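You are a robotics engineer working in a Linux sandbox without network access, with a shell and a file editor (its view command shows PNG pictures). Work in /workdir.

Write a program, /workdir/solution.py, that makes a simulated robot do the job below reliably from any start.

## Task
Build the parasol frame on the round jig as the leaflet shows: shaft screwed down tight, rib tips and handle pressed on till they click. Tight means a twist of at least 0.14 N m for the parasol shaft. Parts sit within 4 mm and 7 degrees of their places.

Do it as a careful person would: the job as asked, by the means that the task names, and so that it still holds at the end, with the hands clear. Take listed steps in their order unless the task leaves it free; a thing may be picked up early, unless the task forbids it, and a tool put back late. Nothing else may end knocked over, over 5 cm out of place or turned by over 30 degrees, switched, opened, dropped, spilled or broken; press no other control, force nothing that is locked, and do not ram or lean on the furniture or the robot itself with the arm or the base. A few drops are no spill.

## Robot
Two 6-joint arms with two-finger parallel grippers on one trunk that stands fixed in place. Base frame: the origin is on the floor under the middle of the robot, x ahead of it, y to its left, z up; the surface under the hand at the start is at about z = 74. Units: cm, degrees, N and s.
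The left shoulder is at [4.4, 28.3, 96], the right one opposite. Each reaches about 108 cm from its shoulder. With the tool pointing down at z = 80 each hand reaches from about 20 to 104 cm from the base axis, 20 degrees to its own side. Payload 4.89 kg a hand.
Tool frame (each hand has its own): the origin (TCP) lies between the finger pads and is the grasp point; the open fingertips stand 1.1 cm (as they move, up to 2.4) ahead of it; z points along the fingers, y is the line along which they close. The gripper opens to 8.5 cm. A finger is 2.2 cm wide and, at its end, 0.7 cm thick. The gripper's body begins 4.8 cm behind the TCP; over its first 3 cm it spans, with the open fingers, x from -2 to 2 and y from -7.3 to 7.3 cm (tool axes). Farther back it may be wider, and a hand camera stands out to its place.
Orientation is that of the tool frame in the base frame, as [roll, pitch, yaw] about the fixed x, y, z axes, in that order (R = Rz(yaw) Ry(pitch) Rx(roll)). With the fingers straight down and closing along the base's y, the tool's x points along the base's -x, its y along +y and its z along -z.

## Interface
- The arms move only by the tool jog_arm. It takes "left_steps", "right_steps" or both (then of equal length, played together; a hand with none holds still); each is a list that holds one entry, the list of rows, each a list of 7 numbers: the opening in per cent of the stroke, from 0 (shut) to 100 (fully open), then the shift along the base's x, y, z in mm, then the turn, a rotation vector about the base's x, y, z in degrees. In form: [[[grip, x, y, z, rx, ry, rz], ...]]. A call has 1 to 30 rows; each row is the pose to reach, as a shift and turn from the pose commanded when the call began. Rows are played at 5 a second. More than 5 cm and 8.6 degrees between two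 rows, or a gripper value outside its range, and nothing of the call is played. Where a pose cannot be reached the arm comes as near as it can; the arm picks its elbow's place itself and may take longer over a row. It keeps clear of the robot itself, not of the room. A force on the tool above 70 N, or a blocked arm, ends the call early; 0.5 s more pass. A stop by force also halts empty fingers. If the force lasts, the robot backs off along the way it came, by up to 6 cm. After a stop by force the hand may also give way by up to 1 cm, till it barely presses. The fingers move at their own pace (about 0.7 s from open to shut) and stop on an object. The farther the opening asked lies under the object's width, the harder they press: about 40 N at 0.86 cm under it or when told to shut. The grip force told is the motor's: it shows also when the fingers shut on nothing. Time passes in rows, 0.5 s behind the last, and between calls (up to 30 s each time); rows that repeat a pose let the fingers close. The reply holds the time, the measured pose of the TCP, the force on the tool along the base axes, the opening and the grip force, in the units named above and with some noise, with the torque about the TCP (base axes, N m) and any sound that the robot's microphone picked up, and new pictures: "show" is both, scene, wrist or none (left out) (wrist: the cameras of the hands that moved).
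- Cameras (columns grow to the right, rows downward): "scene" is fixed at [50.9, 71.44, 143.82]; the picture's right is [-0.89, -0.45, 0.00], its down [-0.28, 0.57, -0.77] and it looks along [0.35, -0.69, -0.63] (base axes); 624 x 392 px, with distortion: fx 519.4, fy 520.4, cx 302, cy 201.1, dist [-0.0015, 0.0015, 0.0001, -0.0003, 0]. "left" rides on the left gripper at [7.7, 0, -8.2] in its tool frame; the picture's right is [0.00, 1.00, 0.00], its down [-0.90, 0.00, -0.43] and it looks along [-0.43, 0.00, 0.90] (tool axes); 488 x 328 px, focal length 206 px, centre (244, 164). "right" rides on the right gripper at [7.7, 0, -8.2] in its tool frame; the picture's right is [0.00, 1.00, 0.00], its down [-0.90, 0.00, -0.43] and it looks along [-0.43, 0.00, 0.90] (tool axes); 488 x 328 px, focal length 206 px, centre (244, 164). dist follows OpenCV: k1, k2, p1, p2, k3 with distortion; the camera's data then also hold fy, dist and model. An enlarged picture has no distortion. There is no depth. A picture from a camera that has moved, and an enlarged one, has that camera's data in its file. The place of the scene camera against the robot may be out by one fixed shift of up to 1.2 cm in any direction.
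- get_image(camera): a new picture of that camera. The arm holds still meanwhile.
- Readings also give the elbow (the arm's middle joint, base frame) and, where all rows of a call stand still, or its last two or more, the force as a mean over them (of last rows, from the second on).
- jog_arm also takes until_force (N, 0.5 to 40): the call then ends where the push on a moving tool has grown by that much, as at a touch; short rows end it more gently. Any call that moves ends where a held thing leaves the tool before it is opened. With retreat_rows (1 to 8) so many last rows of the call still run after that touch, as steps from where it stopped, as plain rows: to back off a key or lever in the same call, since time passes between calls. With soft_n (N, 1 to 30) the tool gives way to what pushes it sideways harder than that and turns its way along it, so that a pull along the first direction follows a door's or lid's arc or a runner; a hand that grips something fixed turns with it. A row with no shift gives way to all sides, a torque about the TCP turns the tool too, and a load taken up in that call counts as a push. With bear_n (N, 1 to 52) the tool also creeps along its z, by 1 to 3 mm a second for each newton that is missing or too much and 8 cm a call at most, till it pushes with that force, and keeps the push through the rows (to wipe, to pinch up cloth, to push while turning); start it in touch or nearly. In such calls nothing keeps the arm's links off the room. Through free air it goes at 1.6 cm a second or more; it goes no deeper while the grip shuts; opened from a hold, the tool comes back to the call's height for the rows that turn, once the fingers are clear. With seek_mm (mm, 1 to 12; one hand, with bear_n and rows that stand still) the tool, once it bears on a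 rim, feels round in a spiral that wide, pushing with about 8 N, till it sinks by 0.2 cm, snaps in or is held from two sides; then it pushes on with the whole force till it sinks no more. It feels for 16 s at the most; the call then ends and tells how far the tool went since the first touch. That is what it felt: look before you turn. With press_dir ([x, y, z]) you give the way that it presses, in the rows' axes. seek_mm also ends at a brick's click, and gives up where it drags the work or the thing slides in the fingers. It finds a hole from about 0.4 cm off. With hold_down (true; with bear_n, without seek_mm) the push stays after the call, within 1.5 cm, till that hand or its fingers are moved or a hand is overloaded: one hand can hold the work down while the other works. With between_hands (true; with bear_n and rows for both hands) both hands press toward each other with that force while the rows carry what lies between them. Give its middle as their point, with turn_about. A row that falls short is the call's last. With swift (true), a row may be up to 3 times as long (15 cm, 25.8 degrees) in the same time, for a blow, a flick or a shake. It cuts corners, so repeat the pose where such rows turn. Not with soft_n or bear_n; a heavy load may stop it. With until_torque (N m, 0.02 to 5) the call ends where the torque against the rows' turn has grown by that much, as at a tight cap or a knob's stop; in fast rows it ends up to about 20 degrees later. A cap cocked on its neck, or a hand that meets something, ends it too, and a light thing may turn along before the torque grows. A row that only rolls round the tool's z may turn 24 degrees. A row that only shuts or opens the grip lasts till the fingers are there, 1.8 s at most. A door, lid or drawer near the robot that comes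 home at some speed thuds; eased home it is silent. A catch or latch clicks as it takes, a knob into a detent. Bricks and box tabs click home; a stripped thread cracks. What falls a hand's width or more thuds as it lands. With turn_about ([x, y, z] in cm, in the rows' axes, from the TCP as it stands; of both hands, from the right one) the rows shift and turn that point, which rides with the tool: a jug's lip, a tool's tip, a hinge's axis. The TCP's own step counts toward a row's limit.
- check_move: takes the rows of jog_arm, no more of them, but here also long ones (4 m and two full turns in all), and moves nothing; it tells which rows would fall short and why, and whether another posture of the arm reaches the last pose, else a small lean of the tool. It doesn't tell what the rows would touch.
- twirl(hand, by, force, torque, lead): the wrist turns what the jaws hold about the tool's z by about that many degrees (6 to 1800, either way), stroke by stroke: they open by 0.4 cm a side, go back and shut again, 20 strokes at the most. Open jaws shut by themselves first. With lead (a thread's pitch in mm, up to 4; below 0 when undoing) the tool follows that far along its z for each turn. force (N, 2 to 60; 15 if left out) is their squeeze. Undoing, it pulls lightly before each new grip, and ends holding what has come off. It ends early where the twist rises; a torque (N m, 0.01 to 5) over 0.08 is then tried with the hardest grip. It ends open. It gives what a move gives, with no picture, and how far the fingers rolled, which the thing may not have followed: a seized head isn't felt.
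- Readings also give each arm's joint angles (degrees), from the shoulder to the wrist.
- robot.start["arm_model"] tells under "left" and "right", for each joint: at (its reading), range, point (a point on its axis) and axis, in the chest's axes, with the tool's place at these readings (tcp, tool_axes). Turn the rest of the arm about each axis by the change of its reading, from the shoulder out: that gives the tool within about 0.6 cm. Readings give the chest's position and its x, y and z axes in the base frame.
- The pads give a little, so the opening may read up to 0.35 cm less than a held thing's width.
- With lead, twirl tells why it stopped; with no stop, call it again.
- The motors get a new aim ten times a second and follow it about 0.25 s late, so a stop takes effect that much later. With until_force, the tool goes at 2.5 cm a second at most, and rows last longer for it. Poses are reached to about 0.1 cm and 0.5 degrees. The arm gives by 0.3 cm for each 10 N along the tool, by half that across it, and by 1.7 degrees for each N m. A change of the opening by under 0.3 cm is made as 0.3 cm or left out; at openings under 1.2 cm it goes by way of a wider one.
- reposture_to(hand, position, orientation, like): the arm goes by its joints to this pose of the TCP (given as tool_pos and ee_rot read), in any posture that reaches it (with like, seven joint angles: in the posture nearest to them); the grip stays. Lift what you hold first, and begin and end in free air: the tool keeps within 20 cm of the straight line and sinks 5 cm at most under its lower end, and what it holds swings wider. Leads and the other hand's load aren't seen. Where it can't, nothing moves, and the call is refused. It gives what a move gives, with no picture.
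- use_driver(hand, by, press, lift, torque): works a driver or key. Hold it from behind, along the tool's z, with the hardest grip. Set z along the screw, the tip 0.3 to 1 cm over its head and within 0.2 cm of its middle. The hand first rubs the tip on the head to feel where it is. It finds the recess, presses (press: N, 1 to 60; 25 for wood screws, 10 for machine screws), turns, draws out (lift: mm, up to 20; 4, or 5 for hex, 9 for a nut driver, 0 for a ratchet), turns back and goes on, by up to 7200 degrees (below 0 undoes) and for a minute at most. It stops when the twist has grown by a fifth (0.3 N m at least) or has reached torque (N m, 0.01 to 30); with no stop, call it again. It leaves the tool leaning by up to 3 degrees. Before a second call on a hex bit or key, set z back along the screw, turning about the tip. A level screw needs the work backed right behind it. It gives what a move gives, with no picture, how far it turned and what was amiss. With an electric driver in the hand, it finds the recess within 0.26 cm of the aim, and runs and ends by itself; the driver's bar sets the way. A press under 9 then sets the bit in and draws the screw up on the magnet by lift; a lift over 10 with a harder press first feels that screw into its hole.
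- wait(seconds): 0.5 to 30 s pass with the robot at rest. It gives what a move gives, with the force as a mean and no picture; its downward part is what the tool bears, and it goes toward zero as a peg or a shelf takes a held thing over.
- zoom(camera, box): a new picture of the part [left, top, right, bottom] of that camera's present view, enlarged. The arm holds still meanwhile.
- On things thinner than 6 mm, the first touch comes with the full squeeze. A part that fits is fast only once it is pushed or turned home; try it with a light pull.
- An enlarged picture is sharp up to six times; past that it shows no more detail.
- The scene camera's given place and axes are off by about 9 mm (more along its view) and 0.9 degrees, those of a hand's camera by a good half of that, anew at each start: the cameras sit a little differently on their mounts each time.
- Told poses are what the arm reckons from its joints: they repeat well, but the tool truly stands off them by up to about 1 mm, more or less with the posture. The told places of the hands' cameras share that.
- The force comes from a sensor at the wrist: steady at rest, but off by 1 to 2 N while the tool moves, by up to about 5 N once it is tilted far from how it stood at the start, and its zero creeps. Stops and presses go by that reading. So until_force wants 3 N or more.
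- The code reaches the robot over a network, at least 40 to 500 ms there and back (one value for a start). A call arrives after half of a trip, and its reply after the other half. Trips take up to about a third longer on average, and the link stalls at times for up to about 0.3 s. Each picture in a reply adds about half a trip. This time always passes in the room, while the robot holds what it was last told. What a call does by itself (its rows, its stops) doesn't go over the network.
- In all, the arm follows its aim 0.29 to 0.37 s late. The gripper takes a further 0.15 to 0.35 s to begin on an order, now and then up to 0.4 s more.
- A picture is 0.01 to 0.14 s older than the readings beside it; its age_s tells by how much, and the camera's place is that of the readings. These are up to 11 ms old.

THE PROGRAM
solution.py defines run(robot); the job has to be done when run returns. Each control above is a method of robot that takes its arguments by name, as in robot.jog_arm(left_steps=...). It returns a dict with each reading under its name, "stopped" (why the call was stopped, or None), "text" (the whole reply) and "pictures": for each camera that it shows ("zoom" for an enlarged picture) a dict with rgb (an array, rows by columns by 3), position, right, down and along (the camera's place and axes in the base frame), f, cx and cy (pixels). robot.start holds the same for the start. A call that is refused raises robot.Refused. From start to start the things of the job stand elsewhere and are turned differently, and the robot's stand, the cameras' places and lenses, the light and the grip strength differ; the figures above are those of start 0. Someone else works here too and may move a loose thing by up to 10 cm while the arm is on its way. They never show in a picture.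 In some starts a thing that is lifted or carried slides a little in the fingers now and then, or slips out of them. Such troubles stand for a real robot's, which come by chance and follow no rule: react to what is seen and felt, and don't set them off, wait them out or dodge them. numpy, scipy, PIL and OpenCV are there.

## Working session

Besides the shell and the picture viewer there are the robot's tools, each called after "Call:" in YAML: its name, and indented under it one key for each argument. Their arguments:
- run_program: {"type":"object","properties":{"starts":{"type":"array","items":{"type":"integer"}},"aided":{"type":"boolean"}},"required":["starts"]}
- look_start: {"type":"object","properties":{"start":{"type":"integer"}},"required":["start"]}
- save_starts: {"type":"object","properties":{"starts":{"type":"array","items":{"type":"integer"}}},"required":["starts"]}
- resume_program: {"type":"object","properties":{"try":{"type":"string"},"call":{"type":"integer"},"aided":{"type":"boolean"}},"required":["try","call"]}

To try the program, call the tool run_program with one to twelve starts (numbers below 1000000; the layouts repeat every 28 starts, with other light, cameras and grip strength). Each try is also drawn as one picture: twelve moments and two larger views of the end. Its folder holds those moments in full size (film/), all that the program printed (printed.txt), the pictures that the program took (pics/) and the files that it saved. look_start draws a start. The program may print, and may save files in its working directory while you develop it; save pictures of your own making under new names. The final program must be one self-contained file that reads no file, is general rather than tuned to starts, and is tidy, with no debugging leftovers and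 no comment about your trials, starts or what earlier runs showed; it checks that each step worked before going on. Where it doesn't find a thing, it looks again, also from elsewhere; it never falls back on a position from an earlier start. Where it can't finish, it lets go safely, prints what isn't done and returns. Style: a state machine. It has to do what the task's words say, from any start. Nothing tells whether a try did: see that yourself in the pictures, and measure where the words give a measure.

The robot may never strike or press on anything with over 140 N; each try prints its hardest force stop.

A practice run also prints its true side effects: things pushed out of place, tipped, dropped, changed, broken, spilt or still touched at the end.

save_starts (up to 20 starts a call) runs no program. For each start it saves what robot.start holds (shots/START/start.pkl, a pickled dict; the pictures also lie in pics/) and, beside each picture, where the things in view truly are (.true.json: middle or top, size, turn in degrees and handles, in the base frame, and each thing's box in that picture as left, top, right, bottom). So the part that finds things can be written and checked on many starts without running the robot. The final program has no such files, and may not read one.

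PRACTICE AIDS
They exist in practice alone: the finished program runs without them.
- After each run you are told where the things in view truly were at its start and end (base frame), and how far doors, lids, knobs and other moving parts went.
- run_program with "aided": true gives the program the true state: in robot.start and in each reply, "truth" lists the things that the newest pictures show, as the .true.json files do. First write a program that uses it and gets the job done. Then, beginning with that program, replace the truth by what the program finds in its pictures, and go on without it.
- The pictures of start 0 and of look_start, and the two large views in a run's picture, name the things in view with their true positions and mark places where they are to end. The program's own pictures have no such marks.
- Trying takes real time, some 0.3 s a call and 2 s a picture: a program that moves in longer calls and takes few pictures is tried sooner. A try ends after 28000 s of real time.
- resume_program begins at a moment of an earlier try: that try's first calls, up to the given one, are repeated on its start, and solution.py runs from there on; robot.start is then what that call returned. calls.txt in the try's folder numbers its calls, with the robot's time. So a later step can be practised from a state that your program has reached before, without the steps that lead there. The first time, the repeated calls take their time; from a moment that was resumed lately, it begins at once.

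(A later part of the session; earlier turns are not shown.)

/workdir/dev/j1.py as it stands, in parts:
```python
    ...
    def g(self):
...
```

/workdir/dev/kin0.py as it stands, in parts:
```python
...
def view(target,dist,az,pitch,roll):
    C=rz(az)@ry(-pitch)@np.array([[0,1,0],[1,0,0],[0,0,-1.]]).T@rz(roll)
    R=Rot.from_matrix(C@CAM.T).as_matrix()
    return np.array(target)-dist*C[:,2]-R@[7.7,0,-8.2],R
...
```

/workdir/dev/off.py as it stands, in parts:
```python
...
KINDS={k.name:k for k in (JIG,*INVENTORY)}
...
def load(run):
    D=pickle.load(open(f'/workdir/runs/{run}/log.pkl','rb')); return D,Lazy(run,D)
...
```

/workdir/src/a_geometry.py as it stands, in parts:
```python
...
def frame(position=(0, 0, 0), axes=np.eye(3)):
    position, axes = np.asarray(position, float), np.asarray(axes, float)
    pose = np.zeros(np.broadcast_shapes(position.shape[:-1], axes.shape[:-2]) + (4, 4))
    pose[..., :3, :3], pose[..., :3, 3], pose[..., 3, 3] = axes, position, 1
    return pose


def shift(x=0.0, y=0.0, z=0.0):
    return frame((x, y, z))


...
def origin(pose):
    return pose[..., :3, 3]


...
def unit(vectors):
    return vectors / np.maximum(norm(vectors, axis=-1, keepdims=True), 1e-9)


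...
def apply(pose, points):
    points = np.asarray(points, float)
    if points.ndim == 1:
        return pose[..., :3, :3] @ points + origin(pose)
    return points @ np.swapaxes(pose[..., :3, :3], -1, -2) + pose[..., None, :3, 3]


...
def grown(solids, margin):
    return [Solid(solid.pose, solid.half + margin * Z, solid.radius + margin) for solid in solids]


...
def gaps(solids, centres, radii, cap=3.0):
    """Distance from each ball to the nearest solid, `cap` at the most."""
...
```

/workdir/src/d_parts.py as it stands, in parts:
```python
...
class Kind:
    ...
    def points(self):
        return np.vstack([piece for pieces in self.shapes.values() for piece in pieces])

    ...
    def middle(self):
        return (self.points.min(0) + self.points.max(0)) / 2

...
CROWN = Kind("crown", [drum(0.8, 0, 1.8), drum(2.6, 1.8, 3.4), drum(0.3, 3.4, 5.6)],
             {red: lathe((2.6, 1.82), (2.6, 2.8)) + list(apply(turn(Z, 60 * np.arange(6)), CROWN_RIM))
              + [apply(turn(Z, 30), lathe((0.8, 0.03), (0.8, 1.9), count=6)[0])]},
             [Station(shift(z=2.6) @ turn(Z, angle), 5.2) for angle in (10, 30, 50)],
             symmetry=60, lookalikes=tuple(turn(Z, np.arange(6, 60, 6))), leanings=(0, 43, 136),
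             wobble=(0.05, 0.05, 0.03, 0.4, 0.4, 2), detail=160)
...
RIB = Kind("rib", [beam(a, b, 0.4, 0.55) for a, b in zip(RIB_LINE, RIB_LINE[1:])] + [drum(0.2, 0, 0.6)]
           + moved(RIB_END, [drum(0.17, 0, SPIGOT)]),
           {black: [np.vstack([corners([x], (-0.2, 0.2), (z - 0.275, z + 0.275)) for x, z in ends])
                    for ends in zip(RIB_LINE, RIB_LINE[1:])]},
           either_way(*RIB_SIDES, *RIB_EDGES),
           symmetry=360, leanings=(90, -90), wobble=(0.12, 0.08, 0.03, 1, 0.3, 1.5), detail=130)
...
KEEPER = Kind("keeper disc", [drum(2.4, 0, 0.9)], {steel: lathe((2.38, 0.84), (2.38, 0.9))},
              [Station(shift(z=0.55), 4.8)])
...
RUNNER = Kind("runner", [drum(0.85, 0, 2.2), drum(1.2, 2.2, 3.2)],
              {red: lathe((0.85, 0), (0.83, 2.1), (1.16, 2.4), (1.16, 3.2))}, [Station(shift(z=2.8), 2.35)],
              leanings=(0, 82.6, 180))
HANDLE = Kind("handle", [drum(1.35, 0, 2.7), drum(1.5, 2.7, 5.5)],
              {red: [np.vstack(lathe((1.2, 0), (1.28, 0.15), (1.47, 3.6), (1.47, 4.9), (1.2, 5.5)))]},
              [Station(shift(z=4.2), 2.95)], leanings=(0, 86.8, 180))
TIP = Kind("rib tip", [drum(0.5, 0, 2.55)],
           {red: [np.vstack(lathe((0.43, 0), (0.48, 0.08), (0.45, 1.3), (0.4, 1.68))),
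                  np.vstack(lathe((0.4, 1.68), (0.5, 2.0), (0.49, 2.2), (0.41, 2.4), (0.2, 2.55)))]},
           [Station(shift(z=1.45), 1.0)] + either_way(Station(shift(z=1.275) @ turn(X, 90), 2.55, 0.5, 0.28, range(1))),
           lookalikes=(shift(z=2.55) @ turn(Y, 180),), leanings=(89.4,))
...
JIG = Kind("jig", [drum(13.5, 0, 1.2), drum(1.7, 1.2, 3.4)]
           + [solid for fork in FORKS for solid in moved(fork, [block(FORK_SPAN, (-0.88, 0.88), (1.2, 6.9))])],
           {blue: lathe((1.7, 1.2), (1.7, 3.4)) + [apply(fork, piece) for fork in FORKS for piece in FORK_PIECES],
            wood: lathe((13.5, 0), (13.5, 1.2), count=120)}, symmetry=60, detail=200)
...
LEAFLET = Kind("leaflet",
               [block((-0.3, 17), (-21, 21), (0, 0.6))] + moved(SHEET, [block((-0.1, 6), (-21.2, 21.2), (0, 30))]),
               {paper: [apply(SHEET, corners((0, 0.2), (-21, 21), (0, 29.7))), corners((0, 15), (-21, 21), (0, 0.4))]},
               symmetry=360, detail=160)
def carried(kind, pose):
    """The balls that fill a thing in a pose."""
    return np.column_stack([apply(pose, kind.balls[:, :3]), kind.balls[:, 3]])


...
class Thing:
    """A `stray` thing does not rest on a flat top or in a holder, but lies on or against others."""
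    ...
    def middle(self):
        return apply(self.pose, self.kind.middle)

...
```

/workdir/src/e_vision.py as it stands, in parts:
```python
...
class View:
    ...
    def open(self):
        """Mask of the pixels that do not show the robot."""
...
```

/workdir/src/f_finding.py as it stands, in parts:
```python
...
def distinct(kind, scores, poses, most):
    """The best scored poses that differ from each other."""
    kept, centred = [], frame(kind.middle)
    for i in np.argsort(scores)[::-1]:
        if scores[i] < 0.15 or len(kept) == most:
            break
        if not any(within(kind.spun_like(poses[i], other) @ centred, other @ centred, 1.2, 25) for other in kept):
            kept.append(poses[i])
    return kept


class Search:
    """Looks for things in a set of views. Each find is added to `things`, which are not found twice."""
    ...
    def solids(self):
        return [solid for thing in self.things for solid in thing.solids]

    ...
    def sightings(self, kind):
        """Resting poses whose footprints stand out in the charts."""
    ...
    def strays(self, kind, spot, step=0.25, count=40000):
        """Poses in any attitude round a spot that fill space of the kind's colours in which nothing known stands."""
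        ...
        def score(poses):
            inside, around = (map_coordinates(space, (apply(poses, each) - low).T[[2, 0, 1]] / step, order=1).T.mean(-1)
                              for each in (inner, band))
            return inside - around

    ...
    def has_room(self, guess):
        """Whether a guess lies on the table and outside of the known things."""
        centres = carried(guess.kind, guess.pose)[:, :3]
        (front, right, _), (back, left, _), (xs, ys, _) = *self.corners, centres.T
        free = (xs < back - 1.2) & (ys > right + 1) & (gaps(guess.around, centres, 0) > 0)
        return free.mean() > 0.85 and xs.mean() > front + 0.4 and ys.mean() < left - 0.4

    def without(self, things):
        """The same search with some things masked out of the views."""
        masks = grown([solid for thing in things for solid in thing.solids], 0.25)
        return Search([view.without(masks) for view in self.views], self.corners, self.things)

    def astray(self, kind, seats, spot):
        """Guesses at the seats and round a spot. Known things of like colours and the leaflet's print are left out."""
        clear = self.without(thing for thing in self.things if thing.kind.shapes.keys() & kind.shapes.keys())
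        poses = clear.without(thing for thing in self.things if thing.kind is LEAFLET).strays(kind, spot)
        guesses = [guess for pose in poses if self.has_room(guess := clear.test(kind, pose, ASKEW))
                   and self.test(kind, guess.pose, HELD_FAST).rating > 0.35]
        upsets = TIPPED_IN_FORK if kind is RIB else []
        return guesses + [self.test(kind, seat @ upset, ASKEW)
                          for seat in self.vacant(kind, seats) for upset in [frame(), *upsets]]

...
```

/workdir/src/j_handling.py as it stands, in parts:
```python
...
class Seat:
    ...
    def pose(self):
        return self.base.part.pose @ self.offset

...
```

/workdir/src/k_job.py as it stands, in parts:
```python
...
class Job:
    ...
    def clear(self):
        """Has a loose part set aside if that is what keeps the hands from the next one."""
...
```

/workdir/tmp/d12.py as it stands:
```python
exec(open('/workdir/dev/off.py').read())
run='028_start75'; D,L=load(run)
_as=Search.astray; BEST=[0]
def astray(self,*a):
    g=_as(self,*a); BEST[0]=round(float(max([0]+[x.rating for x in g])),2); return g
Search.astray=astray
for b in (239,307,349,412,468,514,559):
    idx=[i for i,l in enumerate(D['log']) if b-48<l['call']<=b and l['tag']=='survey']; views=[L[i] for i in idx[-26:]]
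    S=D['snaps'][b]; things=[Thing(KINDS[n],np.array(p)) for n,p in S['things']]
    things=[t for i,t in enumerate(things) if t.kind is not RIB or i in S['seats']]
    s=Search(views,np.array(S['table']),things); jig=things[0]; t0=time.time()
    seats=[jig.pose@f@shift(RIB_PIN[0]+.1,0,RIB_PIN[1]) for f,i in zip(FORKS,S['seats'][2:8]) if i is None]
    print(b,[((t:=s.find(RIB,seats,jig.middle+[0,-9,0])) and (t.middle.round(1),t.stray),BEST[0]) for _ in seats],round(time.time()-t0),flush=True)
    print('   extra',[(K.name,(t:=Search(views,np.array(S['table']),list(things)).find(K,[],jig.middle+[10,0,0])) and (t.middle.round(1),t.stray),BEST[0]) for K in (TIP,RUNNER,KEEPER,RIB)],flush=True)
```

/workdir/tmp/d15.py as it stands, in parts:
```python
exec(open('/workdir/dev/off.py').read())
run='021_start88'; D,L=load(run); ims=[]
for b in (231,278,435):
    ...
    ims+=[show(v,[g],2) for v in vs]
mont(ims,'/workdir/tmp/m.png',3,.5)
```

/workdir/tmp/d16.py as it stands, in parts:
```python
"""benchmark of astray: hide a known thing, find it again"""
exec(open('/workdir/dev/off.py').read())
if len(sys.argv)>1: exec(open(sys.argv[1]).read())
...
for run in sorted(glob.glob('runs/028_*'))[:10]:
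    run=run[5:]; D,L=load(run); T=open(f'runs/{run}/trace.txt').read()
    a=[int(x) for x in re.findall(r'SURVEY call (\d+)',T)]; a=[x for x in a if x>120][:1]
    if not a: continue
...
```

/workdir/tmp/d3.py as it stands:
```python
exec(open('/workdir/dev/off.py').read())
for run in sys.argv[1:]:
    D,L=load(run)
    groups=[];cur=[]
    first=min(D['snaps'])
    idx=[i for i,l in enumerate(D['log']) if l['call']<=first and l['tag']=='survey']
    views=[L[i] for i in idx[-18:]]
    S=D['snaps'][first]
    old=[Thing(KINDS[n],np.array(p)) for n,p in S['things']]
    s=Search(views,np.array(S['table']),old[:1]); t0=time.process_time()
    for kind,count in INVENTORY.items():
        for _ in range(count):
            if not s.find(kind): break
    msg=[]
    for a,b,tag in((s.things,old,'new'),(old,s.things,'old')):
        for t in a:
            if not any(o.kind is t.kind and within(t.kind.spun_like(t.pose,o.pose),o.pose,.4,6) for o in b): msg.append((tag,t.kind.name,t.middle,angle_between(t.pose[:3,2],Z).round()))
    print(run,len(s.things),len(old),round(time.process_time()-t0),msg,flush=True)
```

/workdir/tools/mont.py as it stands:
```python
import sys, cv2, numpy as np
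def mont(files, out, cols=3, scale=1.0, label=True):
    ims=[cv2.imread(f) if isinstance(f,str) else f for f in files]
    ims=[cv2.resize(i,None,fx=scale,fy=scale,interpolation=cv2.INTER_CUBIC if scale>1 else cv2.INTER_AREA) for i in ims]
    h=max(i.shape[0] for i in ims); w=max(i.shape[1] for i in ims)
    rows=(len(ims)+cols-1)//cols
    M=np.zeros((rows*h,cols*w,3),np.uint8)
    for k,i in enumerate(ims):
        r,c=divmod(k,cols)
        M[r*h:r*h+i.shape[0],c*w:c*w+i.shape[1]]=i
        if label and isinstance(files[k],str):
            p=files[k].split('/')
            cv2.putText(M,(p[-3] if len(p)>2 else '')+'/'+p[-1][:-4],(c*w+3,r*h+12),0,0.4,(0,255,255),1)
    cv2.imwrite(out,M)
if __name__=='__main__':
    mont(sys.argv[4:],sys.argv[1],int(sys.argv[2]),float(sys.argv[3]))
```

```bash
cd /workdir && sed -n 27,92p src/a_geometry.py && grep -n "def strays" -A36 src/f_finding.py
```

```text
def frame(position=(0, 0, 0), axes=np.eye(3)):
    position, axes = np.asarray(position, float), np.asarray(axes, float)
    pose = np.zeros(np.broadcast_shapes(position.shape[:-1], axes.shape[:-2]) + (4, 4))
    pose[..., :3, :3], pose[..., :3, 3], pose[..., 3, 3] = axes, position, 1
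    return pose


def shift(x=0.0, y=0.0, z=0.0):
    return frame((x, y, z))


def turn(axis, degrees):
    return frame(axes=Rotation.from_rotvec(np.multiply.outer(degrees, axis), degrees=True).as_matrix())


def twist(six):
    """Pose from a shift and a rotation vector."""
    return frame(six[:3], cv2.Rodrigues(np.radians(six[3:6]))[0])


def rotation_vector(axes):
    return Rotation.from_matrix(axes).as_rotvec(degrees=True)


def origin(pose):
    return pose[..., :3, 3]


def heading(vector):
    return np.degrees(np.arctan2(vector[1], vector[0]))


def unit(vectors):
    return vectors / np.maximum(norm(vectors, axis=-1, keepdims=True), 1e-9)


def angle_between(a, b):
    return np.degrees(np.arccos(np.clip((unit(a) * unit(b)).sum(-1), -1, 1)))


def lean(poses):
    """How far a tool or camera points away from straight down."""
    return angle_between(poses[..., :3, 2], -Z)


def apply(pose, points):
    points = np.asarray(points, float)
    if points.ndim == 1:
        return pose[..., :3, :3] @ points + origin(pose)
    return points @ np.swapaxes(pose[..., :3, :3], -1, -2) + pose[..., None, :3, 3]


def difference(target, pose):
    """Shift and rotation vector, in base axes, that lead from pose to target."""
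    return origin(target) - origin(pose), rotation_vector(target[..., :3, :3] @ np.swapaxes(pose[..., :3, :3], -1, -2))


def within(pose, other, distance, angle):
    offset, rotation = difference(pose, other)
    return norm(offset) < distance and norm(rotation) < angle


def about(point, motion):
    """The motion carried out round a point instead of round the origin."""
    return frame(point) @ motion @ frame(-np.asarray(point, float))
135:    def strays(self, kind, spot, step=0.25, count=40000):
136-        """Poses in any attitude round a spot that fill space of the kind's colours in which nothing known stands."""
137-        near, far = np.minimum(self.corners, [FARTHEST_X, np.inf, np.inf])
138-        low, high = np.clip([spot - 17 - kind.radius, spot + 17 + kind.radius], near, far)
139-        points = np.stack([lattice(low, high + step, low[2] + height, step) for height in np.arange(0, 11, step)])
140-        space = np.max([[fuse(material, self.views, layer, 1e-5) for layer in points] for material in kind.shapes], 0)
141-        space[space > 0.2] *= gaps(self.solids, points[space > 0.2], 0.15) > 0
142-        seeds = points[space - uniform_filter(space, int((2 * np.ptp(kind.points, axis=0).min() + 1) / step)) > 0.35]
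143-        if not len(seeds):
144-            return []
145-        random, reach = np.random.default_rng(0), np.ptp(kind.points, axis=0) / 2 + 1
146-        probes = random.uniform(-reach, reach, (20000, 3))
147-        outside = gaps(kind.solids, probes + kind.middle, 0)
148-        inner, band = probes[outside < -0.08][:50], probes[np.abs(outside - 0.6) < 0.2][:50]
149-
150-        def score(poses):
151-            inside, around = (map_coordinates(space, (apply(poses, each) - low).T[[2, 0, 1]] / step, order=1).T.mean(-1)
152-                              for each in (inner, band))
153-            return inside - around
154-
155-        poses = frame(random.choice(seeds, count), Rotation.random(count, random).as_matrix())
156-        poses = poses @ frame(-random.choice(inner, count))
157-        poses = poses[angle_between(poses[:, :3, 2], Z) < max(kind.leanings) + 60]
158-        poses = leaders(np.concatenate([score(some) for some in np.array_split(poses, 10)]), poses, 30)[:240]
159-        for spread in np.geomspace(0.5, 0.05, 20):
160-            shifts, turns = random.normal(0, spread, (2, 40, 3)) * np.linspace(0, 1, 40)[:, None]
161-            turns = Rotation.from_rotvec(turns * reach / reach.max() / 1.5).as_matrix()
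162-            trials = poses[:, None] @ frame(shifts * reach / 2, turns)
163-            poses = trials[np.arange(len(poses)), score(trials).argmax(1)]
164-        poses = leaders(score(poses), poses, 8)
165-        return distinct(kind, score(poses), poses @ frame(-kind.middle), 12)
166-
167-    def vacant(self, kind, poses):
168-        """Those of the poses that no known thing of the kind takes up."""
169-        taken = [thing.pose for thing in self.things if thing.kind is kind]
170-        return [pose for pose in poses if all(norm(origin(pose - other)) > 1 for other in taken)]
171-
```

```bash
cd /workdir && tools/e <<'EOF'
sub('f_', '''        poses = frame(random.choice(seeds, count), Rotation.random(count, random).as_matrix())
        poses = poses @ frame(-random.choice(inner, count))
''', '''        poses = chords(seeds, 0.7 * kind.radius, count, random) @ inv(chords(inner, 0.7 * kind.radius, count, random))
''', '''def leaders(''', '''def chords(points, length, count, random):
    """Random frames that stand at one of the points, with their x toward another that is about a length away."""
    starts = random.choice(points, count)
    ways = random.choice(points, (12, count)) - random.normal(starts, 0.05)
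    along = unit(ways[np.abs(norm(ways, axis=2) - length).argmin(0), np.arange(count)])
    across = unit(np.cross(along, random.normal(size=(count, 3))))
    return frame(starts, np.stack([along, across, np.cross(along, across)], -1))


def leaders(''', ('''    def has_room(self, guess):''','''    def without('''), '''    def plausible(self, guess):
        """Whether a guess is over the table, outside of the known things, and resting on something."""
        body = carried(guess.kind, guess.pose)
        (front, right, level), (back, left, _), (xs, ys, zs, radii) = *self.corners, body.T
        room = gaps(guess.around, body[:, :3], 0)
        free = (xs < back - 1.2) & (ys > right + 1) & (room > 0)
        borne = (np.minimum(room, zs - level) - radii).min() < 0.6
        return free.mean() > 0.85 and xs.mean() > front + 0.4 and ys.mean() < left - 0.4 and borne

''')
EOF
sed -i 's/self.has_room(/self.plausible(/' src/f_finding.py; grep -n "has_room\|plausible\|def without" src/*.py; awk 'length>120' src/*.py
export OMP_NUM_THREADS=1; timeout 570 python3 tmp/d16.py > tmp/k2.txt 2>&1; cat tmp/k2.txt
```

```text
src/e_vision.py:51:    def without(self, solids):
src/f_finding.py:200:    def plausible(self, guess):
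src/f_finding.py:209:    def without(self, things):
src/f_finding.py:218:        guesses = [guess for pose in poses if self.plausible(guess := clear.test(kind, pose, ASKEW))
src/f_finding.py:233:                              if (guess := self.test(kind, pose, RESTING)).rating > 0.52 and self.plausible(guess)]
028_start75 rib [97. -8. 81.] none []
028_start75 rib [97. -8. 81.] false [(0.54, [98.0, -9.0, 74.0]), (0.49, [96.0, -8.0, 76.0]), (0.49, [97.0, -10.0, 75.0])]
028_start75 rib [97. -8. 81.] false [(0.53, [102.0, -7.0, 76.0]), (0.5, [103.0, -7.0, 75.0]), (0.47, [100.0, -7.0, 78.0])]
028_start75 rib [97. -8. 81.] none [(0.49, [99.0, -8.0, 78.0]), (0.42, [99.0, -7.0, 78.0]), (0.4, [83.0, -27.0, 80.0])]
028_start75 rib [97. -8. 81.] none [(0.5, [100.0, -6.0, 79.0]), (0.45, [100.0, -6.0, 79.0]), (0.42, [100.0, -5.0, 80.0])]
028_start75 rib [97. -8. 81.] near [(0.6, [99.0, -7.0, 80.0]), (0.49, [103.0, -7.0, 75.0]), (0.49, [102.0, -6.0, 77.0])]
{'rib': {'none': 3, 'false': 2, 'ok': 5, 'near': 1}, 'phantom': {'False': 11}}
028_start123 rib [95. -9. 80.] none []
028_start124 rib [90.  1. 80.] none [(0.52, [95.0, 2.0, 80.0]), (0.46, [95.0, 2.0, 79.0]), (0.39, [94.0, 2.0, 80.0])]
028_start125 rib [95. -4. 80.] false [(0.72, [100.0, -6.0, 81.0]), (0.68, [99.0, -6.0, 81.0]), (0.64, [101.0, -5.0, 77.0])]
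028_start52 rib [95. -9. 80.] none [(0.49, [77.0, -0.0, 75.0]), (0.45, [87.0, -17.0, 80.0]), (0.45, [77.0, -0.0, 77.0])]
028_start53 rib [87.  9. 78.] none []
028_start53 rib tip [ 75. -37.  75.] none []
028_start53 keeper disc [70. -9. 75.] none []
028_start70 rib [95. -9. 80.] none []
028_start70 rib tip [ 73. -56.  75.] none []
028_start71 rib [90. -4. 80.] false [(0.56, [97.0, -6.0, 75.0]), (0.55, [80.0, -4.0, 80.0]), (0.52, [97.0, -6.0, 75.0])]
028_start71 rib tip [ 68. -38.  75.] none []
028_start72 rib [90.  6. 80.] false [(0.57, [95.0, 8.0, 80.0]), (0.57, [97.0, 7.0, 79.0]), (0.54, [95.0, 8.0, 81.0])]
028_start73 rib [90. -9. 80.] none [(0.44, [94.0, -10.0, 79.0]), (0.44, [72.0, -14.0, 78.0]), (0.42, [73.0, -16.0, 81.0])]
028_start73 keeper disc [ 69. -13.  75.] none [(0.49, [62.0, -30.0, 76.0])]
028_start75 rib [ 95. -19.  80.] none []
028_start75 rib tip [ 73. -49.  75.] near [(0.96, [73.0, -49.0, 76.0]), (0.96, [73.0, -49.0, 75.0]), (0.93, [72.0, -49.0, 76.0])]
{'rib': {'none': 7, 'false': 3}, 'phantom': {'False': 29, 'True': 1}, 'rib tip': {'none': 3, 'near': 1, 'ok': 6}, 'keeper disc': {'none': 2, 'ok': 1}, 'runner': {'ok': 3}, 'handle': {'ok': 4}}
```

```bash
cd /workdir && cat > tmp/d17.py <<'EOF'
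exec(open('/workdir/dev/off.py').read())
import re
src=open('src/f_finding.py').read().replace("        poses = leaders(score(poses), poses, 8)\n","        poses = leaders(score(poses), poses, 8); DBG.update(locals())\n"); DBG={}; exec(src)
ims=[]
for run,K,at in (('028_start123',RIB,[95,-9,80]),('028_start124',RIB,[90,1,80]),('028_start53',RIB,[87,9,78]),('028_start53',TIP,[75,-37,75]),('028_start70',TIP,[73,-56,75]),('028_start73',KEEPER,[69,-13,75])):
    D,L=load(run); T=open(f'runs/{run}/trace.txt').read()
    a=[int(x) for x in re.findall(r'SURVEY call (\d+)',T)]; a=[x for x in a if x>120][:1]
    b=min(k for k in D['snaps'] if k>a[0]); views=[L[j] for j,x in enumerate(D['log']) if a[0]<x['call']<=b]
    S=D['snaps'][b]; things=[Thing(KINDS[n],np.array(p)) for n,p in S['things']]
    t=min((t for t in things if t.kind is K),key=lambda t:norm(t.middle-at)); things.remove(t)
    Search(views,np.array(S['table']),things).astray(K,[],t.middle); G=DBG; P=(t.pose@frame(K.middle))[None]
    on=(gaps(t.solids,G['seeds'],.2)<0).sum()
    print(run,K.name,'seeds',len(G['seeds']),on,'true',G['score'](P),'top',G['score'](G['poses'])[[0,10,30]],origin(G['poses'][0]),len(G['inner']))
    im=cv2.cvtColor((255*G['space'].max(0)).astype('u1'),cv2.COLOR_GRAY2BGR); ij=np.rint((G['seeds']-G['low'])/.25).astype(int); im[ij[:,0],ij[:,1],0]=0
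    ims.append(cv2.resize(im[::-1,::-1],(500,500),interpolation=0))
mont(ims,'/workdir/tmp/m.png',3,1)
EOF
export OMP_NUM_THREADS=1; timeout 570 python3 tmp/d17.py
```

```text
028_start123 rib seeds 3292 134 true [0.16] top [0.4  0.37 0.3 ] [99.87 -7.38 78.84] 50
028_start124 rib seeds 5036 33 true [0.09] top [0.53 0.47 0.36] [94.52  1.82 79.59] 50
028_start53 rib seeds 2602 223 true [0.43] top [0.57 0.48 0.43] [66.7  10.92 84.71] 50Traceback (most recent call last):
  File "/workdir/tmp/d17.py", line 13, in <module>
    print(run,K.name,'seeds',len(G['seeds']),on,'true',G['score'](P),'top',G['score'](G['poses'])[[0,10,30]],origin(G['poses'][0]),len(G['inner']))
                                                                           ~~~~~~~~~~~~~~~~~~~~~~^^^^^^^^^^^
IndexError: index 30 is out of bounds for axis 0 with size 24
```

View /workdir/tmp/m.png

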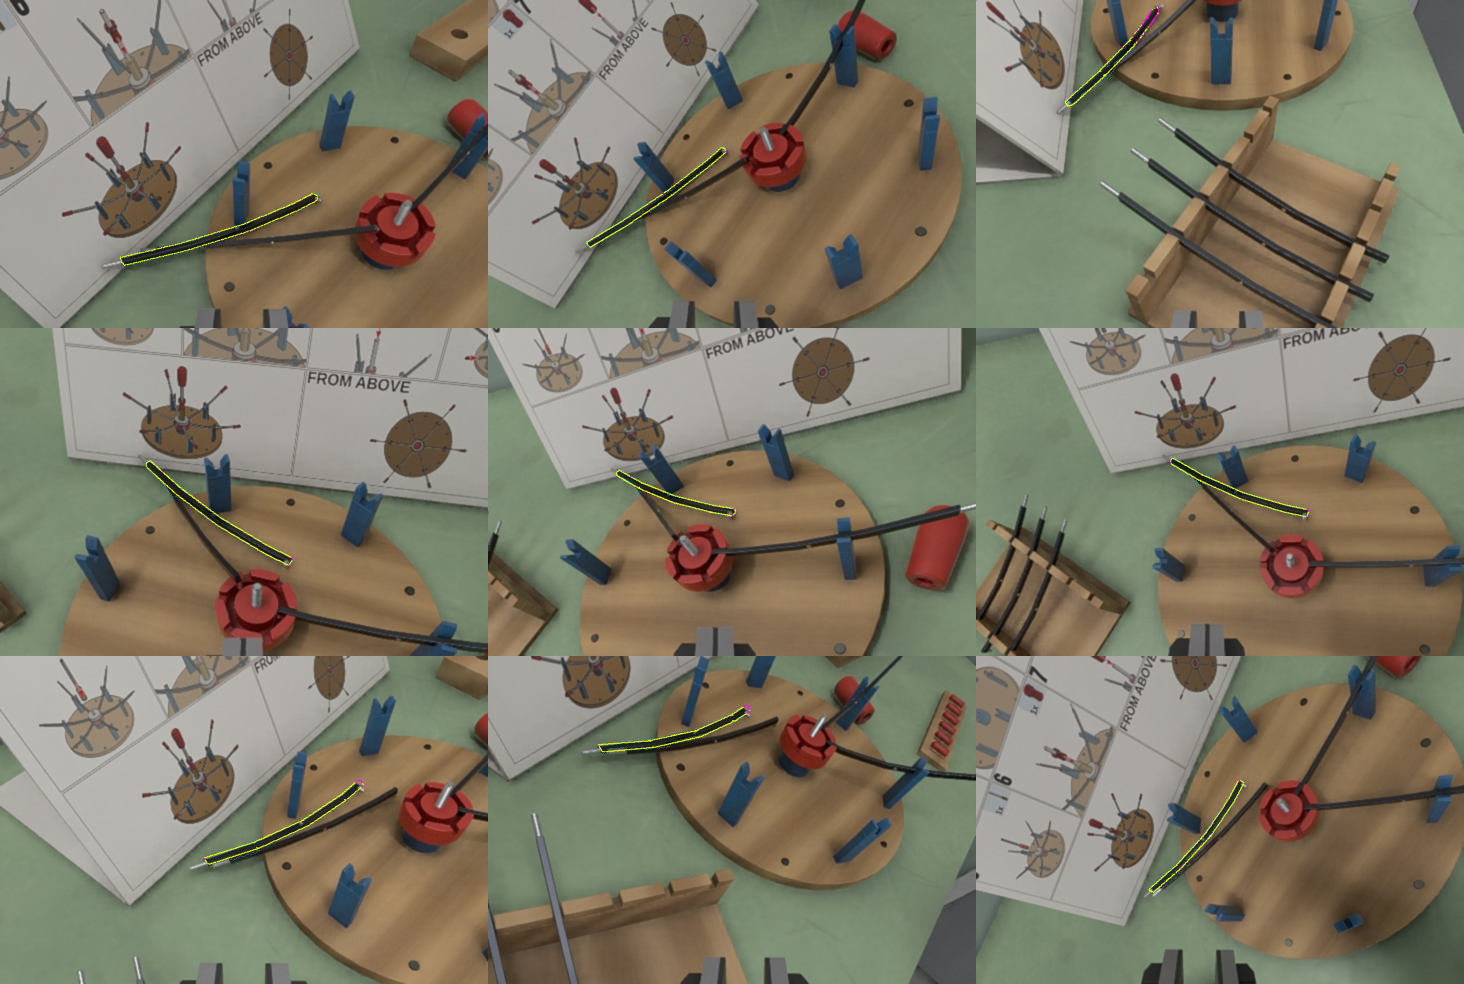

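```bash
cd /workdir && sed -i 's/\[\[0,10,30\]\]/[[0,5,-1]]/; s/things.remove(t)$/things.remove(t); t.pose=Search(views,np.array(S["table"]),things).test(K,t.pose,JOLTED).pose/' tmp/d17.py; export OMP_NUM_THREADS=1; timeout 570 python3 tmp/d17.py
```

```text
028_start123 rib seeds 3300 121 true [0.17] top [0.42 0.39 0.2 ] [99.59 -7.18 79.32] 50
028_start124 rib seeds 4971 37 true [0.11] top [0.53 0.52 0.19] [93.62  1.1  79.49] 50
028_start53 rib seeds 2602 224 true [0.43] top [0.51 0.47 0.23] [66.85  1.76 78.55] 50
028_start53 rib tip seeds 708 93 true [0.23] top [0.87 0.87 0.4 ] [ 74.5  -36.91  75.76] 50
028_start70 rib tip seeds 1185 93 true [0.18] top [0.79 0.79 0.62] [ 73.28 -55.56  75.85] 50
028_start73 keeper disc seeds 1115 0 true [0.47] top [0.75 0.71 0.1 ] [ 64.26 -14.82  84.52] 50
```

View /workdir/tmp/m.png

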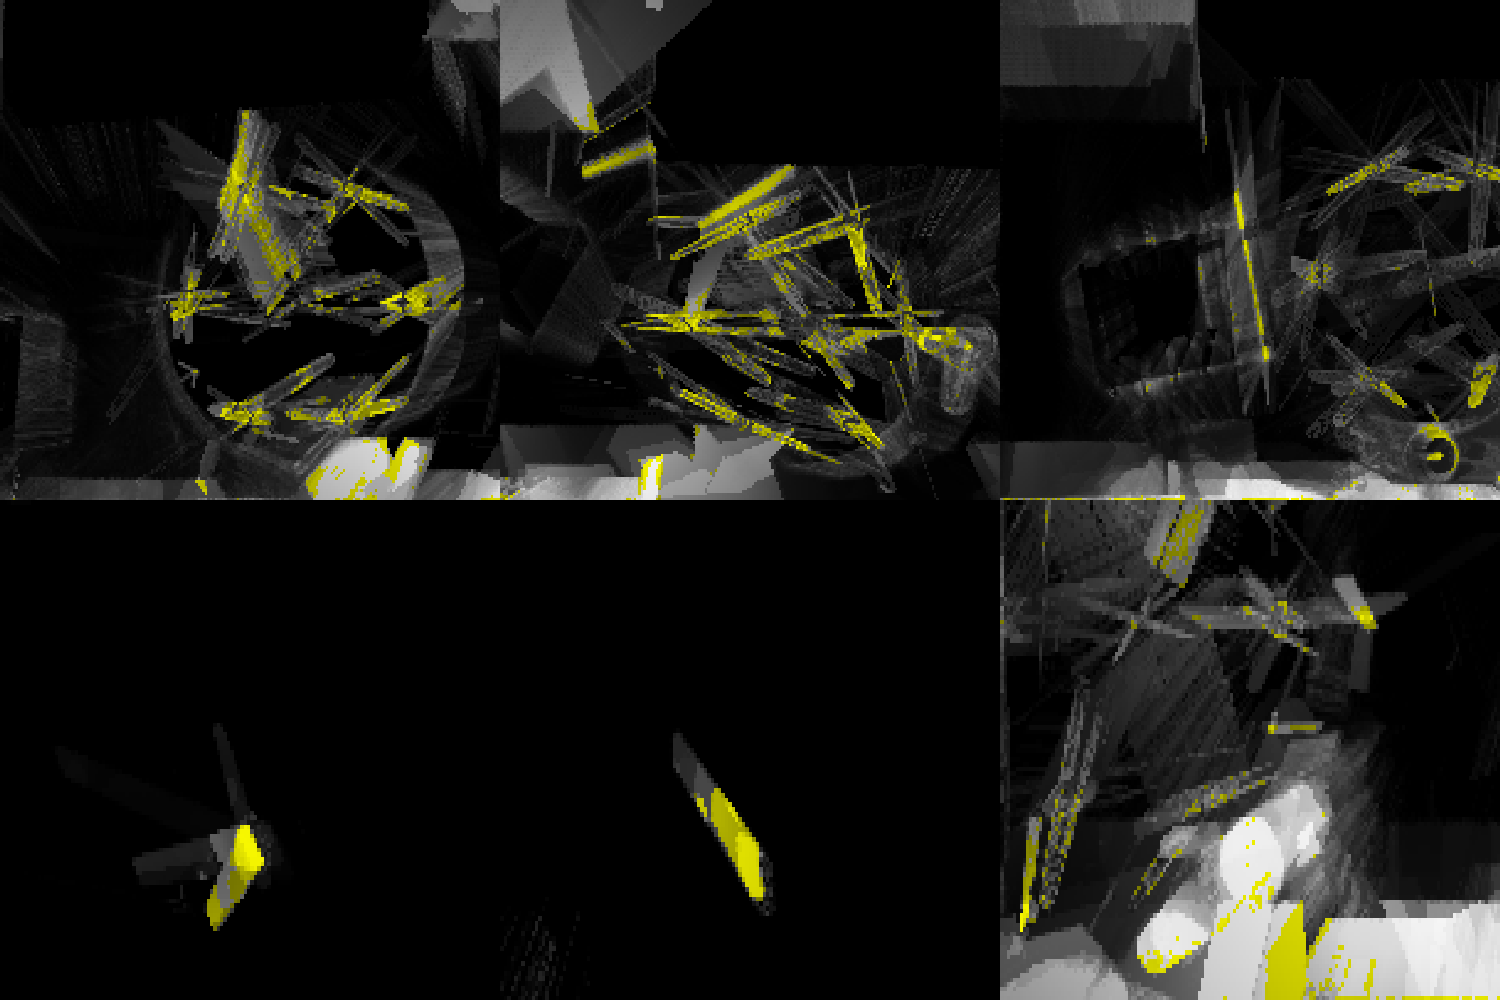

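```bash
cd /workdir && cat src/c_colours.py; sed -n 156,212p src/a_geometry.py
```

```text
# ---------------------------------------------------------------- colours
# Each function tells, from 0 to 1, how well balanced (r, g, b) values fit a material.

TABLE_COLOUR = np.array([98.0, 115.0, 89.0])


def ramp(value, zero, one):
    return np.clip((value - zero) / (one - zero), 0, 1)


def red(r, g, b):
    return ramp(r / np.maximum(g, b), 1.2, 1.6) * ramp((r - g) / np.maximum(r - b, 1), 0.62, 0.8)


def blue(r, g, b):
    return ramp(b / r, 1.2, 1.6) * ramp(b / g, 1.0, 1.2)


def green(r, g, b):
    return ramp(g / r, 1.03, 1.11) * ramp(b / g, 0.91, 0.84)


def wood(r, g, b):
    return ramp(r / g, 1.03, 1.17) * ramp(b / g, 0.92, 0.82) * ramp(b / g, 0.35, 0.5) * (1 - red(r, g, b))


def brass(r, g, b):
    return ramp(b / g, 0.55, 0.42) * ramp(r / g, 1.7, 1.45) * ramp(g, 20, 35)


def steel(r, g, b):
    return ramp(b / g, 0.82, 0.9) * ramp(np.abs(r / g - 1), 0.2, 0.12) * ramp(g, 35, 55)


def mirror(r, g, b):
    """Polished steel, seen from above. From the side it shows what is round it, and only contrast tells its edges."""
    return steel(r, g, b)


def paper(r, g, b):
    return ramp(r / g, 0.92, 0.98) * ramp(b / g, 0.8, 0.88) * ramp(g, 35, 55)


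def black(r, g, b):
    return ramp(g, 105, 75) * ramp((b + 20) / (np.maximum(r, g) + 20), 0.82, 0.9) * ramp(b / r, 1.55, 1.3)


def likeness(material, colours):
    return material(*np.moveaxis(colours + 3, -1, 0))

def balls(solids):
    """Rows of (x, y, z, radius) that fill the solids."""
    rows = []
    for solid in solids:
        radius = solid.extent.min()
        spans = solid.extent - radius
        centres = corners(*(np.linspace(-s, s, int(np.ceil(1.2 * s / radius)) + 1) for s in spans))
        if solid.radius > radius:
            centres = ring(spans[0], 0, int(np.ceil(4 * spans[0] / radius)) + 3)
        rows += [(*centre, radius) for centre in apply(solid.pose, centres)]
        if not solid.radius:
            rows += [(*corner, 0.0) for corner in vertices(solid)]
    return np.array(rows)


def gaps(solids, centres, radii, cap=3.0):
    """Distance from each ball to the nearest solid, `cap` at the most."""
    points = centres.reshape(-1, 3).astype(np.float32)
    radii = np.broadcast_to(radii, centres.shape[:-1]).ravel().astype(np.float32)
    order = np.argsort(points[:, 2] - radii)
    points, radii = points[order], radii[order]
    bottoms = points[:, 2] - radii - cap
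    low = np.minimum.accumulate(points - radii[:, None]) - cap
    high = np.maximum.accumulate(points + radii[:, None]) + cap
    nearest = np.full(len(points), cap, np.float32)
    for solid in solids:
        axes, middle = solid.pose[:3, :3].astype(np.float32), origin(solid.pose).astype(np.float32)
        size = np.abs(axes) @ solid.extent
        n = np.searchsorted(bottoms, np.float32(middle[2] + size[2]))
        if n == 0 or (middle + size < low[n - 1]).any() or (middle - size > high[n - 1]).any():
            continue
        x, y, z = np.abs(axes.T @ (points[:n] - middle).T) - solid.half[:, None].astype(np.float32)
        flat = np.hypot(np.maximum(x, 0), np.maximum(y, 0)) + np.minimum(np.maximum(x, y), 0) - solid.radius
        full = np.hypot(np.maximum(flat, 0), np.maximum(z, 0)) + np.minimum(np.maximum(flat, z), 0)
        nearest[:n] = np.minimum(nearest[:n], full - radii[:n])
    result = np.empty_like(nearest)
    result[order] = nearest
    return result.reshape(centres.shape[:-1])


def hidden(solids, eyes, points, margin=0.0):
    """Whether a solid, grown by `margin`, lies on the line from each eye to its point."""
    eyes, points = np.broadcast_arrays(eyes, points)
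    result = np.zeros(points.shape[:-1], bool)
    for solid in solids:
        start = (eyes - origin(solid.pose)) @ solid.pose[:3, :3]
        way = (points - eyes) @ solid.pose[:3, :3] + 1e-9
        middle, spread = -start / way, (solid.extent + margin) / np.abs(way)
        enter, leave = np.maximum((middle - spread).max(-1), 0), np.minimum((middle + spread).min(-1), 1)
        if solid.radius:
            speed = (way[..., :2] ** 2).sum(-1)
            closest = -(start[..., :2] * way[..., :2]).sum(-1) / speed
            room = closest ** 2 - ((start[..., :2] ** 2).sum(-1) - (solid.radius + margin) ** 2) / speed
            chord = np.sqrt(np.maximum(room, 0))
            enter, leave = np.maximum(enter, closest - chord), np.minimum(leave, closest + chord)
        result |= enter < leave
```

```bash
cd /workdir && cat > tmp/d16.py <<'EOF'
"""benchmark of astray: hide a known thing, find it again"""
exec(open('/workdir/dev/off.py').read())
src=open('src/f_finding.py').read(); V=sys.argv[1]
if 'f' in V: src=src.replace("poses = clear.without(thing for thing in self.things if thing.kind is LEAFLET)","poses = clear.without([thing for thing in self.things if thing.kind is LEAFLET and 'l' not in V]+[Thing(replace(JIG,solids=JIG.solids[1:]),self.things[0].pose)])")
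if 's' in V: src=src.replace("        random, reach =","        space **= 2\n        random, reach =")
if 'd' in V: src=src.replace("layer, 1e-5)","layer, 4e-5)").replace("step)) > 0.35]","step)) > 0.27]").replace("scores[i] < 0.15","scores[i] < 0.1")
exec(src)
R=np.random.default_rng(1); tot={}; out=''
def trial(name,views,S,things,t):
    global out
    rest=[x for x in things if x is not t]; s=Search(views,np.array(S['table']),rest); K=t.kind
    gs=sorted(s.astray(K,[],t.middle+R.uniform(-8,8,3)),key=lambda g:-g.rating); d=[norm(apply(g.pose,K.middle)-t.middle) for g in gs]
    r='none' if not gs or gs[0].rating<.52 else 'ok' if d[0]<1 else 'near' if d[0]<3 else 'false'
    wrong=max([0]+[g.rating for g,x in zip(gs,d) if x>K.radius+1])
    tot.setdefault(K.name,[]).append(r); tot.setdefault('phantom',[]).append(str(wrong>.52)); out+={'none':'.','ok':'O','near':'o','false':'x'}[r]
for run,bs in (('021_start88',(231,278,435)),('028_start75',(239,307,412,468,514,559)),('028_start124',(331,374,415,457,498,541,582))):
    D,L=load(run)
    for b in bs:
        views=[L[i] for i in [i for i,l in enumerate(D['log']) if b-55<l['call']<=b and l['tag']=='survey'][-26:]]
        S=D['snaps'][b]; things=[Thing(KINDS[n],np.array(p)) for n,p in S['things']]
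        if '88' in run: t=min(things,key=lambda t:norm(t.middle-[102,3,76]))
        elif '124' in run: t=things[2+bs.index(b)%6]
        else: things=[t for i,t in enumerate(things) if t.kind is not RIB or i in S['seats'] or t.middle[0]<90]; t=Thing(RIB,frame([97.4,-7.9,80.6]-RIB.middle))
        trial(run,views,S,things,t)
    out+=' '
print(V,out,{k:{x:v.count(x) for x in set(v)} for k,v in tot.items()},flush=True)
EOF
export OMP_NUM_THREADS=1; (for v in - f fs; do timeout 400 python3 tmp/d16.py $v; done > tmp/k1.txt 2>&1 &); for v in fsd flsd fls; do timeout 400 python3 tmp/d16.py $v; done; cat tmp/k1.txt
```

```text
fsd OOO ..x..x .o.Oo..  {'rib': {'ok': 4, 'near': 2, 'false': 2, 'none': 8}, 'phantom': {'False': 16}}
flsd OoO .OO.oO Oo.Ooo.  {'rib': {'near': 5, 'ok': 7, 'none': 4}, 'phantom': {'False': 15, 'True': 1}}
fls OoO .OO..o O..O.o.  {'rib': {'none': 7, 'near': 3, 'ok': 6}, 'phantom': {'False': 15, 'True': 1}}
- OOO .xx..o ...Oo..  {'rib': {'ok': 4, 'false': 2, 'near': 2, 'none': 8}, 'phantom': {'False': 16}}
f OOO ..x... .o.Oo..  {'rib': {'false': 1, 'none': 9, 'near': 2, 'ok': 4}, 'phantom': {'False': 16}}
```

```bash
cd /workdir && tools/e <<'EOF'
sub('f_', 'layer, 1e-5)','layer, 4e-5)', 'step)) > 0.35]', 'step)) > 0.27]', 'scores[i] < 0.15', 'scores[i] < 0.1',
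'''        random, reach =''', '''        space **= 2
        random, reach =''',
('''    def without(self, things):''', '''        guesses = [guess for pose in poses if self.pl'''), '''    def without(self, solids):
        """The same search with some solids masked out of the views."""
        return Search([view.without(grown(solids, 0.25)) for view in self.views], self.corners, self.things)

    def astray(self, kind, seats, spot):
        """Guesses at the seats and round a spot. Known things of like colours and the jig's forks are masked out."""
        alike = [thing for thing in self.things if thing.kind.shapes.keys() & kind.shapes.keys()]
        clear = self.without([solid for thing in alike for solid in thing.solids])
        forks = [solid for thing in self.things if thing.kind is JIG for solid in thing.solids[1:]]
        poses = clear.without(forks).strays(kind, spot)
''')
EOF
cat > tmp/d18.py <<'EOF'
exec(open('/workdir/dev/off.py').read())
R=np.random.default_rng(1)
for run,bs in eval(sys.argv[1]):
    D,L=load(run)
    for b in bs:
        views=[L[i] for i in [i for i,l in enumerate(D['log']) if b-55<l['call']<=b and l['tag']=='survey'][-26:]]
        S=D['snaps'][b]; things=[Thing(KINDS[n],np.array(p)) for n,p in S['things']]; out=[]
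        for K in (TIP,RUNNER,HANDLE,KEEPER,CROWN):
            c=[t for t in things if t.kind is K]
            if not c: continue
            t=min(c,key=lambda t:norm(t.middle-things[0].middle-[10,0,0])); s=Search(views,np.array(S['table']),[x for x in things if x is not t])
            spot=t.middle+12*unit(things[0].middle+[15,0,0]-t.middle)
            gs=sorted(s.astray(K,[],spot),key=lambda g:-g.rating); d=[norm(apply(g.pose,K.middle)-t.middle) for g in gs]
            ph=[g for g,x in zip(gs,d) if x>1.2]
            out.append('%s %.2f/%.2f%s'%(K.name[-6:],max([0]+[g.rating for g,x in zip(gs,d) if x<1.2]),ph[0].rating if ph else 0,apply(ph[0].pose,K.middle).round() if ph and ph[0].rating>.52 else ''))
        print(run,b,' | '.join(out),flush=True)
EOF
export OMP_NUM_THREADS=1; (timeout 570 python3 tmp/d18.py "(('021_start88',(231,278)),('028_start75',(307,412,514)),('028_start124',(331,374)))" > tmp/k1.txt 2>&1 &); timeout 570 python3 tmp/d18.py "(('022_start39',(158,798,1137,1226)),('023_start17',(1125,)),('027_start114',(159,)),('021_start92',(806,)))"; sleep 20; cat tmp/k1.txt
```

```text
022_start39 158 ib tip 0.89/0.00 | runner 0.97/0.00 | handle 1.00/0.56[ 92. -47.  75.] | r disc 0.57/0.00 | crown 0.93/0.00
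022_start39 798 ib tip 0.00/0.00 | runner 0.00/0.51 | handle 0.00/0.00 | r disc 0.00/0.50 | crown 0.00/0.00
022_start39 1137 ib tip 0.00/0.73[107.   4.  82.] | runner 0.59/0.44 | handle 0.00/0.00 | r disc 0.00/0.49 | crown 0.00/0.00
022_start39 1226 ib tip 0.00/0.00 | runner 0.00/0.00 | handle 0.00/0.00 | r disc 0.00/0.41 | crown 0.00/0.00
023_start17 1125 ib tip 0.00/0.72[97. -6. 74.] | runner 0.00/0.00 | handle 0.00/0.00 | r disc 0.00/0.00 | crown 0.00/0.00
027_start114 159 ib tip 0.89/0.00 | runner 0.97/0.00 | handle 0.99/0.00 | r disc 0.00/0.48 | crown 0.90/0.00
021_start92 806 ib tip 0.74/0.00 | runner 0.40/0.46 | handle 0.00/0.00 | r disc 0.00/0.45 | crown 0.00/0.00
021_start88 231 ib tip 0.00/0.00 | runner 0.00/0.00 | handle 0.98/0.40 | r disc 0.00/0.00 | crown 0.57/0.00
021_start88 278 ib tip 0.92/0.00 | runner 0.00/0.00 | handle 0.85/0.00 | r disc 0.95/0.53[ 96. -54.  74.] | crown 0.00/0.00
028_start75 307 ib tip 0.98/0.00 | runner 0.94/0.00 | handle 0.95/0.00 | r disc 0.00/0.00 | crown 0.45/0.00
028_start75 412 ib tip 0.94/0.00 | runner 0.98/0.00 | handle 0.94/0.00 | r disc 0.39/0.38 | crown 0.33/0.00
028_start75 514 ib tip 0.91/0.61[ 72. -43.  76.] | runner 0.91/0.00 | handle 0.95/0.00 | r disc 0.95/0.00 | crown 0.00/0.00
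028_start124 331 ib tip 0.90/0.60[ 67. -31.  77.] | runner 0.00/0.00 | handle 1.00/0.00 | r disc 0.97/0.44 | crown 0.00/0.00
```

```bash
cd /workdir && tools/e <<'EOF'
sub('f_', '''        seeds = points[space - uniform_filter(space, int((2 * np.ptp(kind.points, axis=0).min() + 1) / step)) > 0.27]
''', '''        seeds = points[space - uniform_filter(space, int((2 * np.ptp(kind.points[:, 1]) + 1) / step)) > 0.27]
''')
EOF
sed -i 's/for K in (TIP,RUNNER,HANDLE,KEEPER,CROWN)/for K in (KEEPER,CROWN)/' tmp/d18.py
export OMP_NUM_THREADS=1; (timeout 570 python3 tmp/d18.py "(('021_start88',(231,278)),('028_start75',(307,412,514)),('028_start124',(331,374)))" > tmp/k1.txt 2>&1 &); timeout 570 python3 tmp/d18.py "(('022_start39',(158,)),('027_start114',(159,)),('028_start124',(415,457,498)))"; sleep 60; cat tmp/k1.txt
```

```text
022_start39 158 r disc 0.00/0.00 | crown 0.93/0.00
027_start114 159 r disc 0.98/0.43 | crown 0.90/0.00
028_start124 415 r disc 0.00/0.43 | crown 0.00/0.00
028_start124 457 r disc 0.95/0.45 | crown 0.00/0.00
028_start124 498 r disc 0.93/0.00 | crown 0.48/0.00
021_start88 231 r disc 0.00/0.00 | crown 0.00/0.00
021_start88 278 r disc 0.00/0.34 | crown 0.00/0.00
028_start75 307 r disc 0.00/0.00 | crown 0.00/0.00
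028_start75 412 r disc 0.00/0.41 | crown 0.00/0.00
028_start75 514 r disc 0.00/0.38 | crown 0.00/0.00
028_start124 331 r disc 0.97/0.00 | crown 0.00/0.00
028_start124 374 r disc 0.96/0.00 | crown 0.00/0.56[81. -5. 79.]
028_start124 374 ib tip 0.92/0.00 | runner 0.00/0.00 | handle 0.99/0.00 | r disc 0.96/0.48 | crown 0.41/0.49
```

```bash
cd /workdir && tools/e <<'EOF'
sub('f_', 'np.ptp(kind.points[:, 1]) + 1', 'np.ptp(kind.points, axis=0).min() + 1',
'''        poses = clear.without(forks).strays(kind, spot)
''', '''        poses = clear.without(forks).strays(kind, spot) + [shift(z=0.4) @ pose for pose in self.sightings(kind)]
''')
EOF
awk 'length>120' src/*.py; pkill -f d18.py
export OMP_NUM_THREADS=1; (timeout 570 python3 tmp/d12.py > tmp/k1.txt 2>&1 &); timeout 570 python3 tmp/d3.py $(ls runs | grep "^028"); cat tmp/k1.txt
```

```text
028_start123 21 22 24 [('new', 'rib tip', array([ 76.69, -42.18,  75.19]), np.float64(91.0)), ('old', 'leaflet', array([111.78,  -5.95,  87.25]), np.float64(0.0)), ('old', 'rib tip', array([ 76.58, -42.09,  75.2 ]), np.float64(89.0))]
028_start124 22 22 22 []
028_start125 21 22 25 [('old', 'leaflet', array([110.66,  12.07,  87.26]), np.float64(0.0))]
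028_start52 22 22 23 []
028_start53 22 22 23 []
028_start70 22 22 22 []
028_start71 22 22 21 []
028_start72 22 22 22 []
028_start73 22 22 21 []
028_start75 22 22 17 []
028_start76 22 22 19 []
028_start79 22 22 21 []
239 [((array([77.3, 19. , 77.9]), False), 0), ((array([75.7,  6.7, 77.9]), False), 0), ((array([ 87.2, -23.4,  80.5]), True), 0.86), ((array([97.2, -8. , 80.7]), True), 0.63)] 53
   extra [('rib tip', None, 0.0), ('runner', None, 0.0), ('keeper disc', None, 0.5), ('rib', None, 0.4)]
307 [((array([75.6,  6.7, 77.9]), False), 0.4), ((array([77.2, 19. , 77.9]), False), 0.4), ((array([98.8, -6.8, 80.1]), True), 0.73)] 28
   extra [('rib tip', None, 0.48), ('runner', None, 0.46), ('keeper disc', None, 0.0), ('rib', None, 0.0)]
349 [((array([75.7,  6.7, 77.9]), False), 0.0), ((array([77.3, 19. , 77.9]), False), 0.0), ((array([98.7, -6.4, 80.2]), True), 0.6)] 24
   extra [('rib tip', None, 0.0), ('runner', None, 0.32), ('keeper disc', None, 0.49), ('rib', None, 0.47)]
412 [((array([75.7,  6.7, 77.9]), False), 0.47), ((array([97.9, -7.5, 80.5]), True), 0.71)] 22
   extra [('rib tip', None, 0.0), ('runner', None, 0.0), ('keeper disc', None, 0.49), ('rib', None, 0.51)]
```

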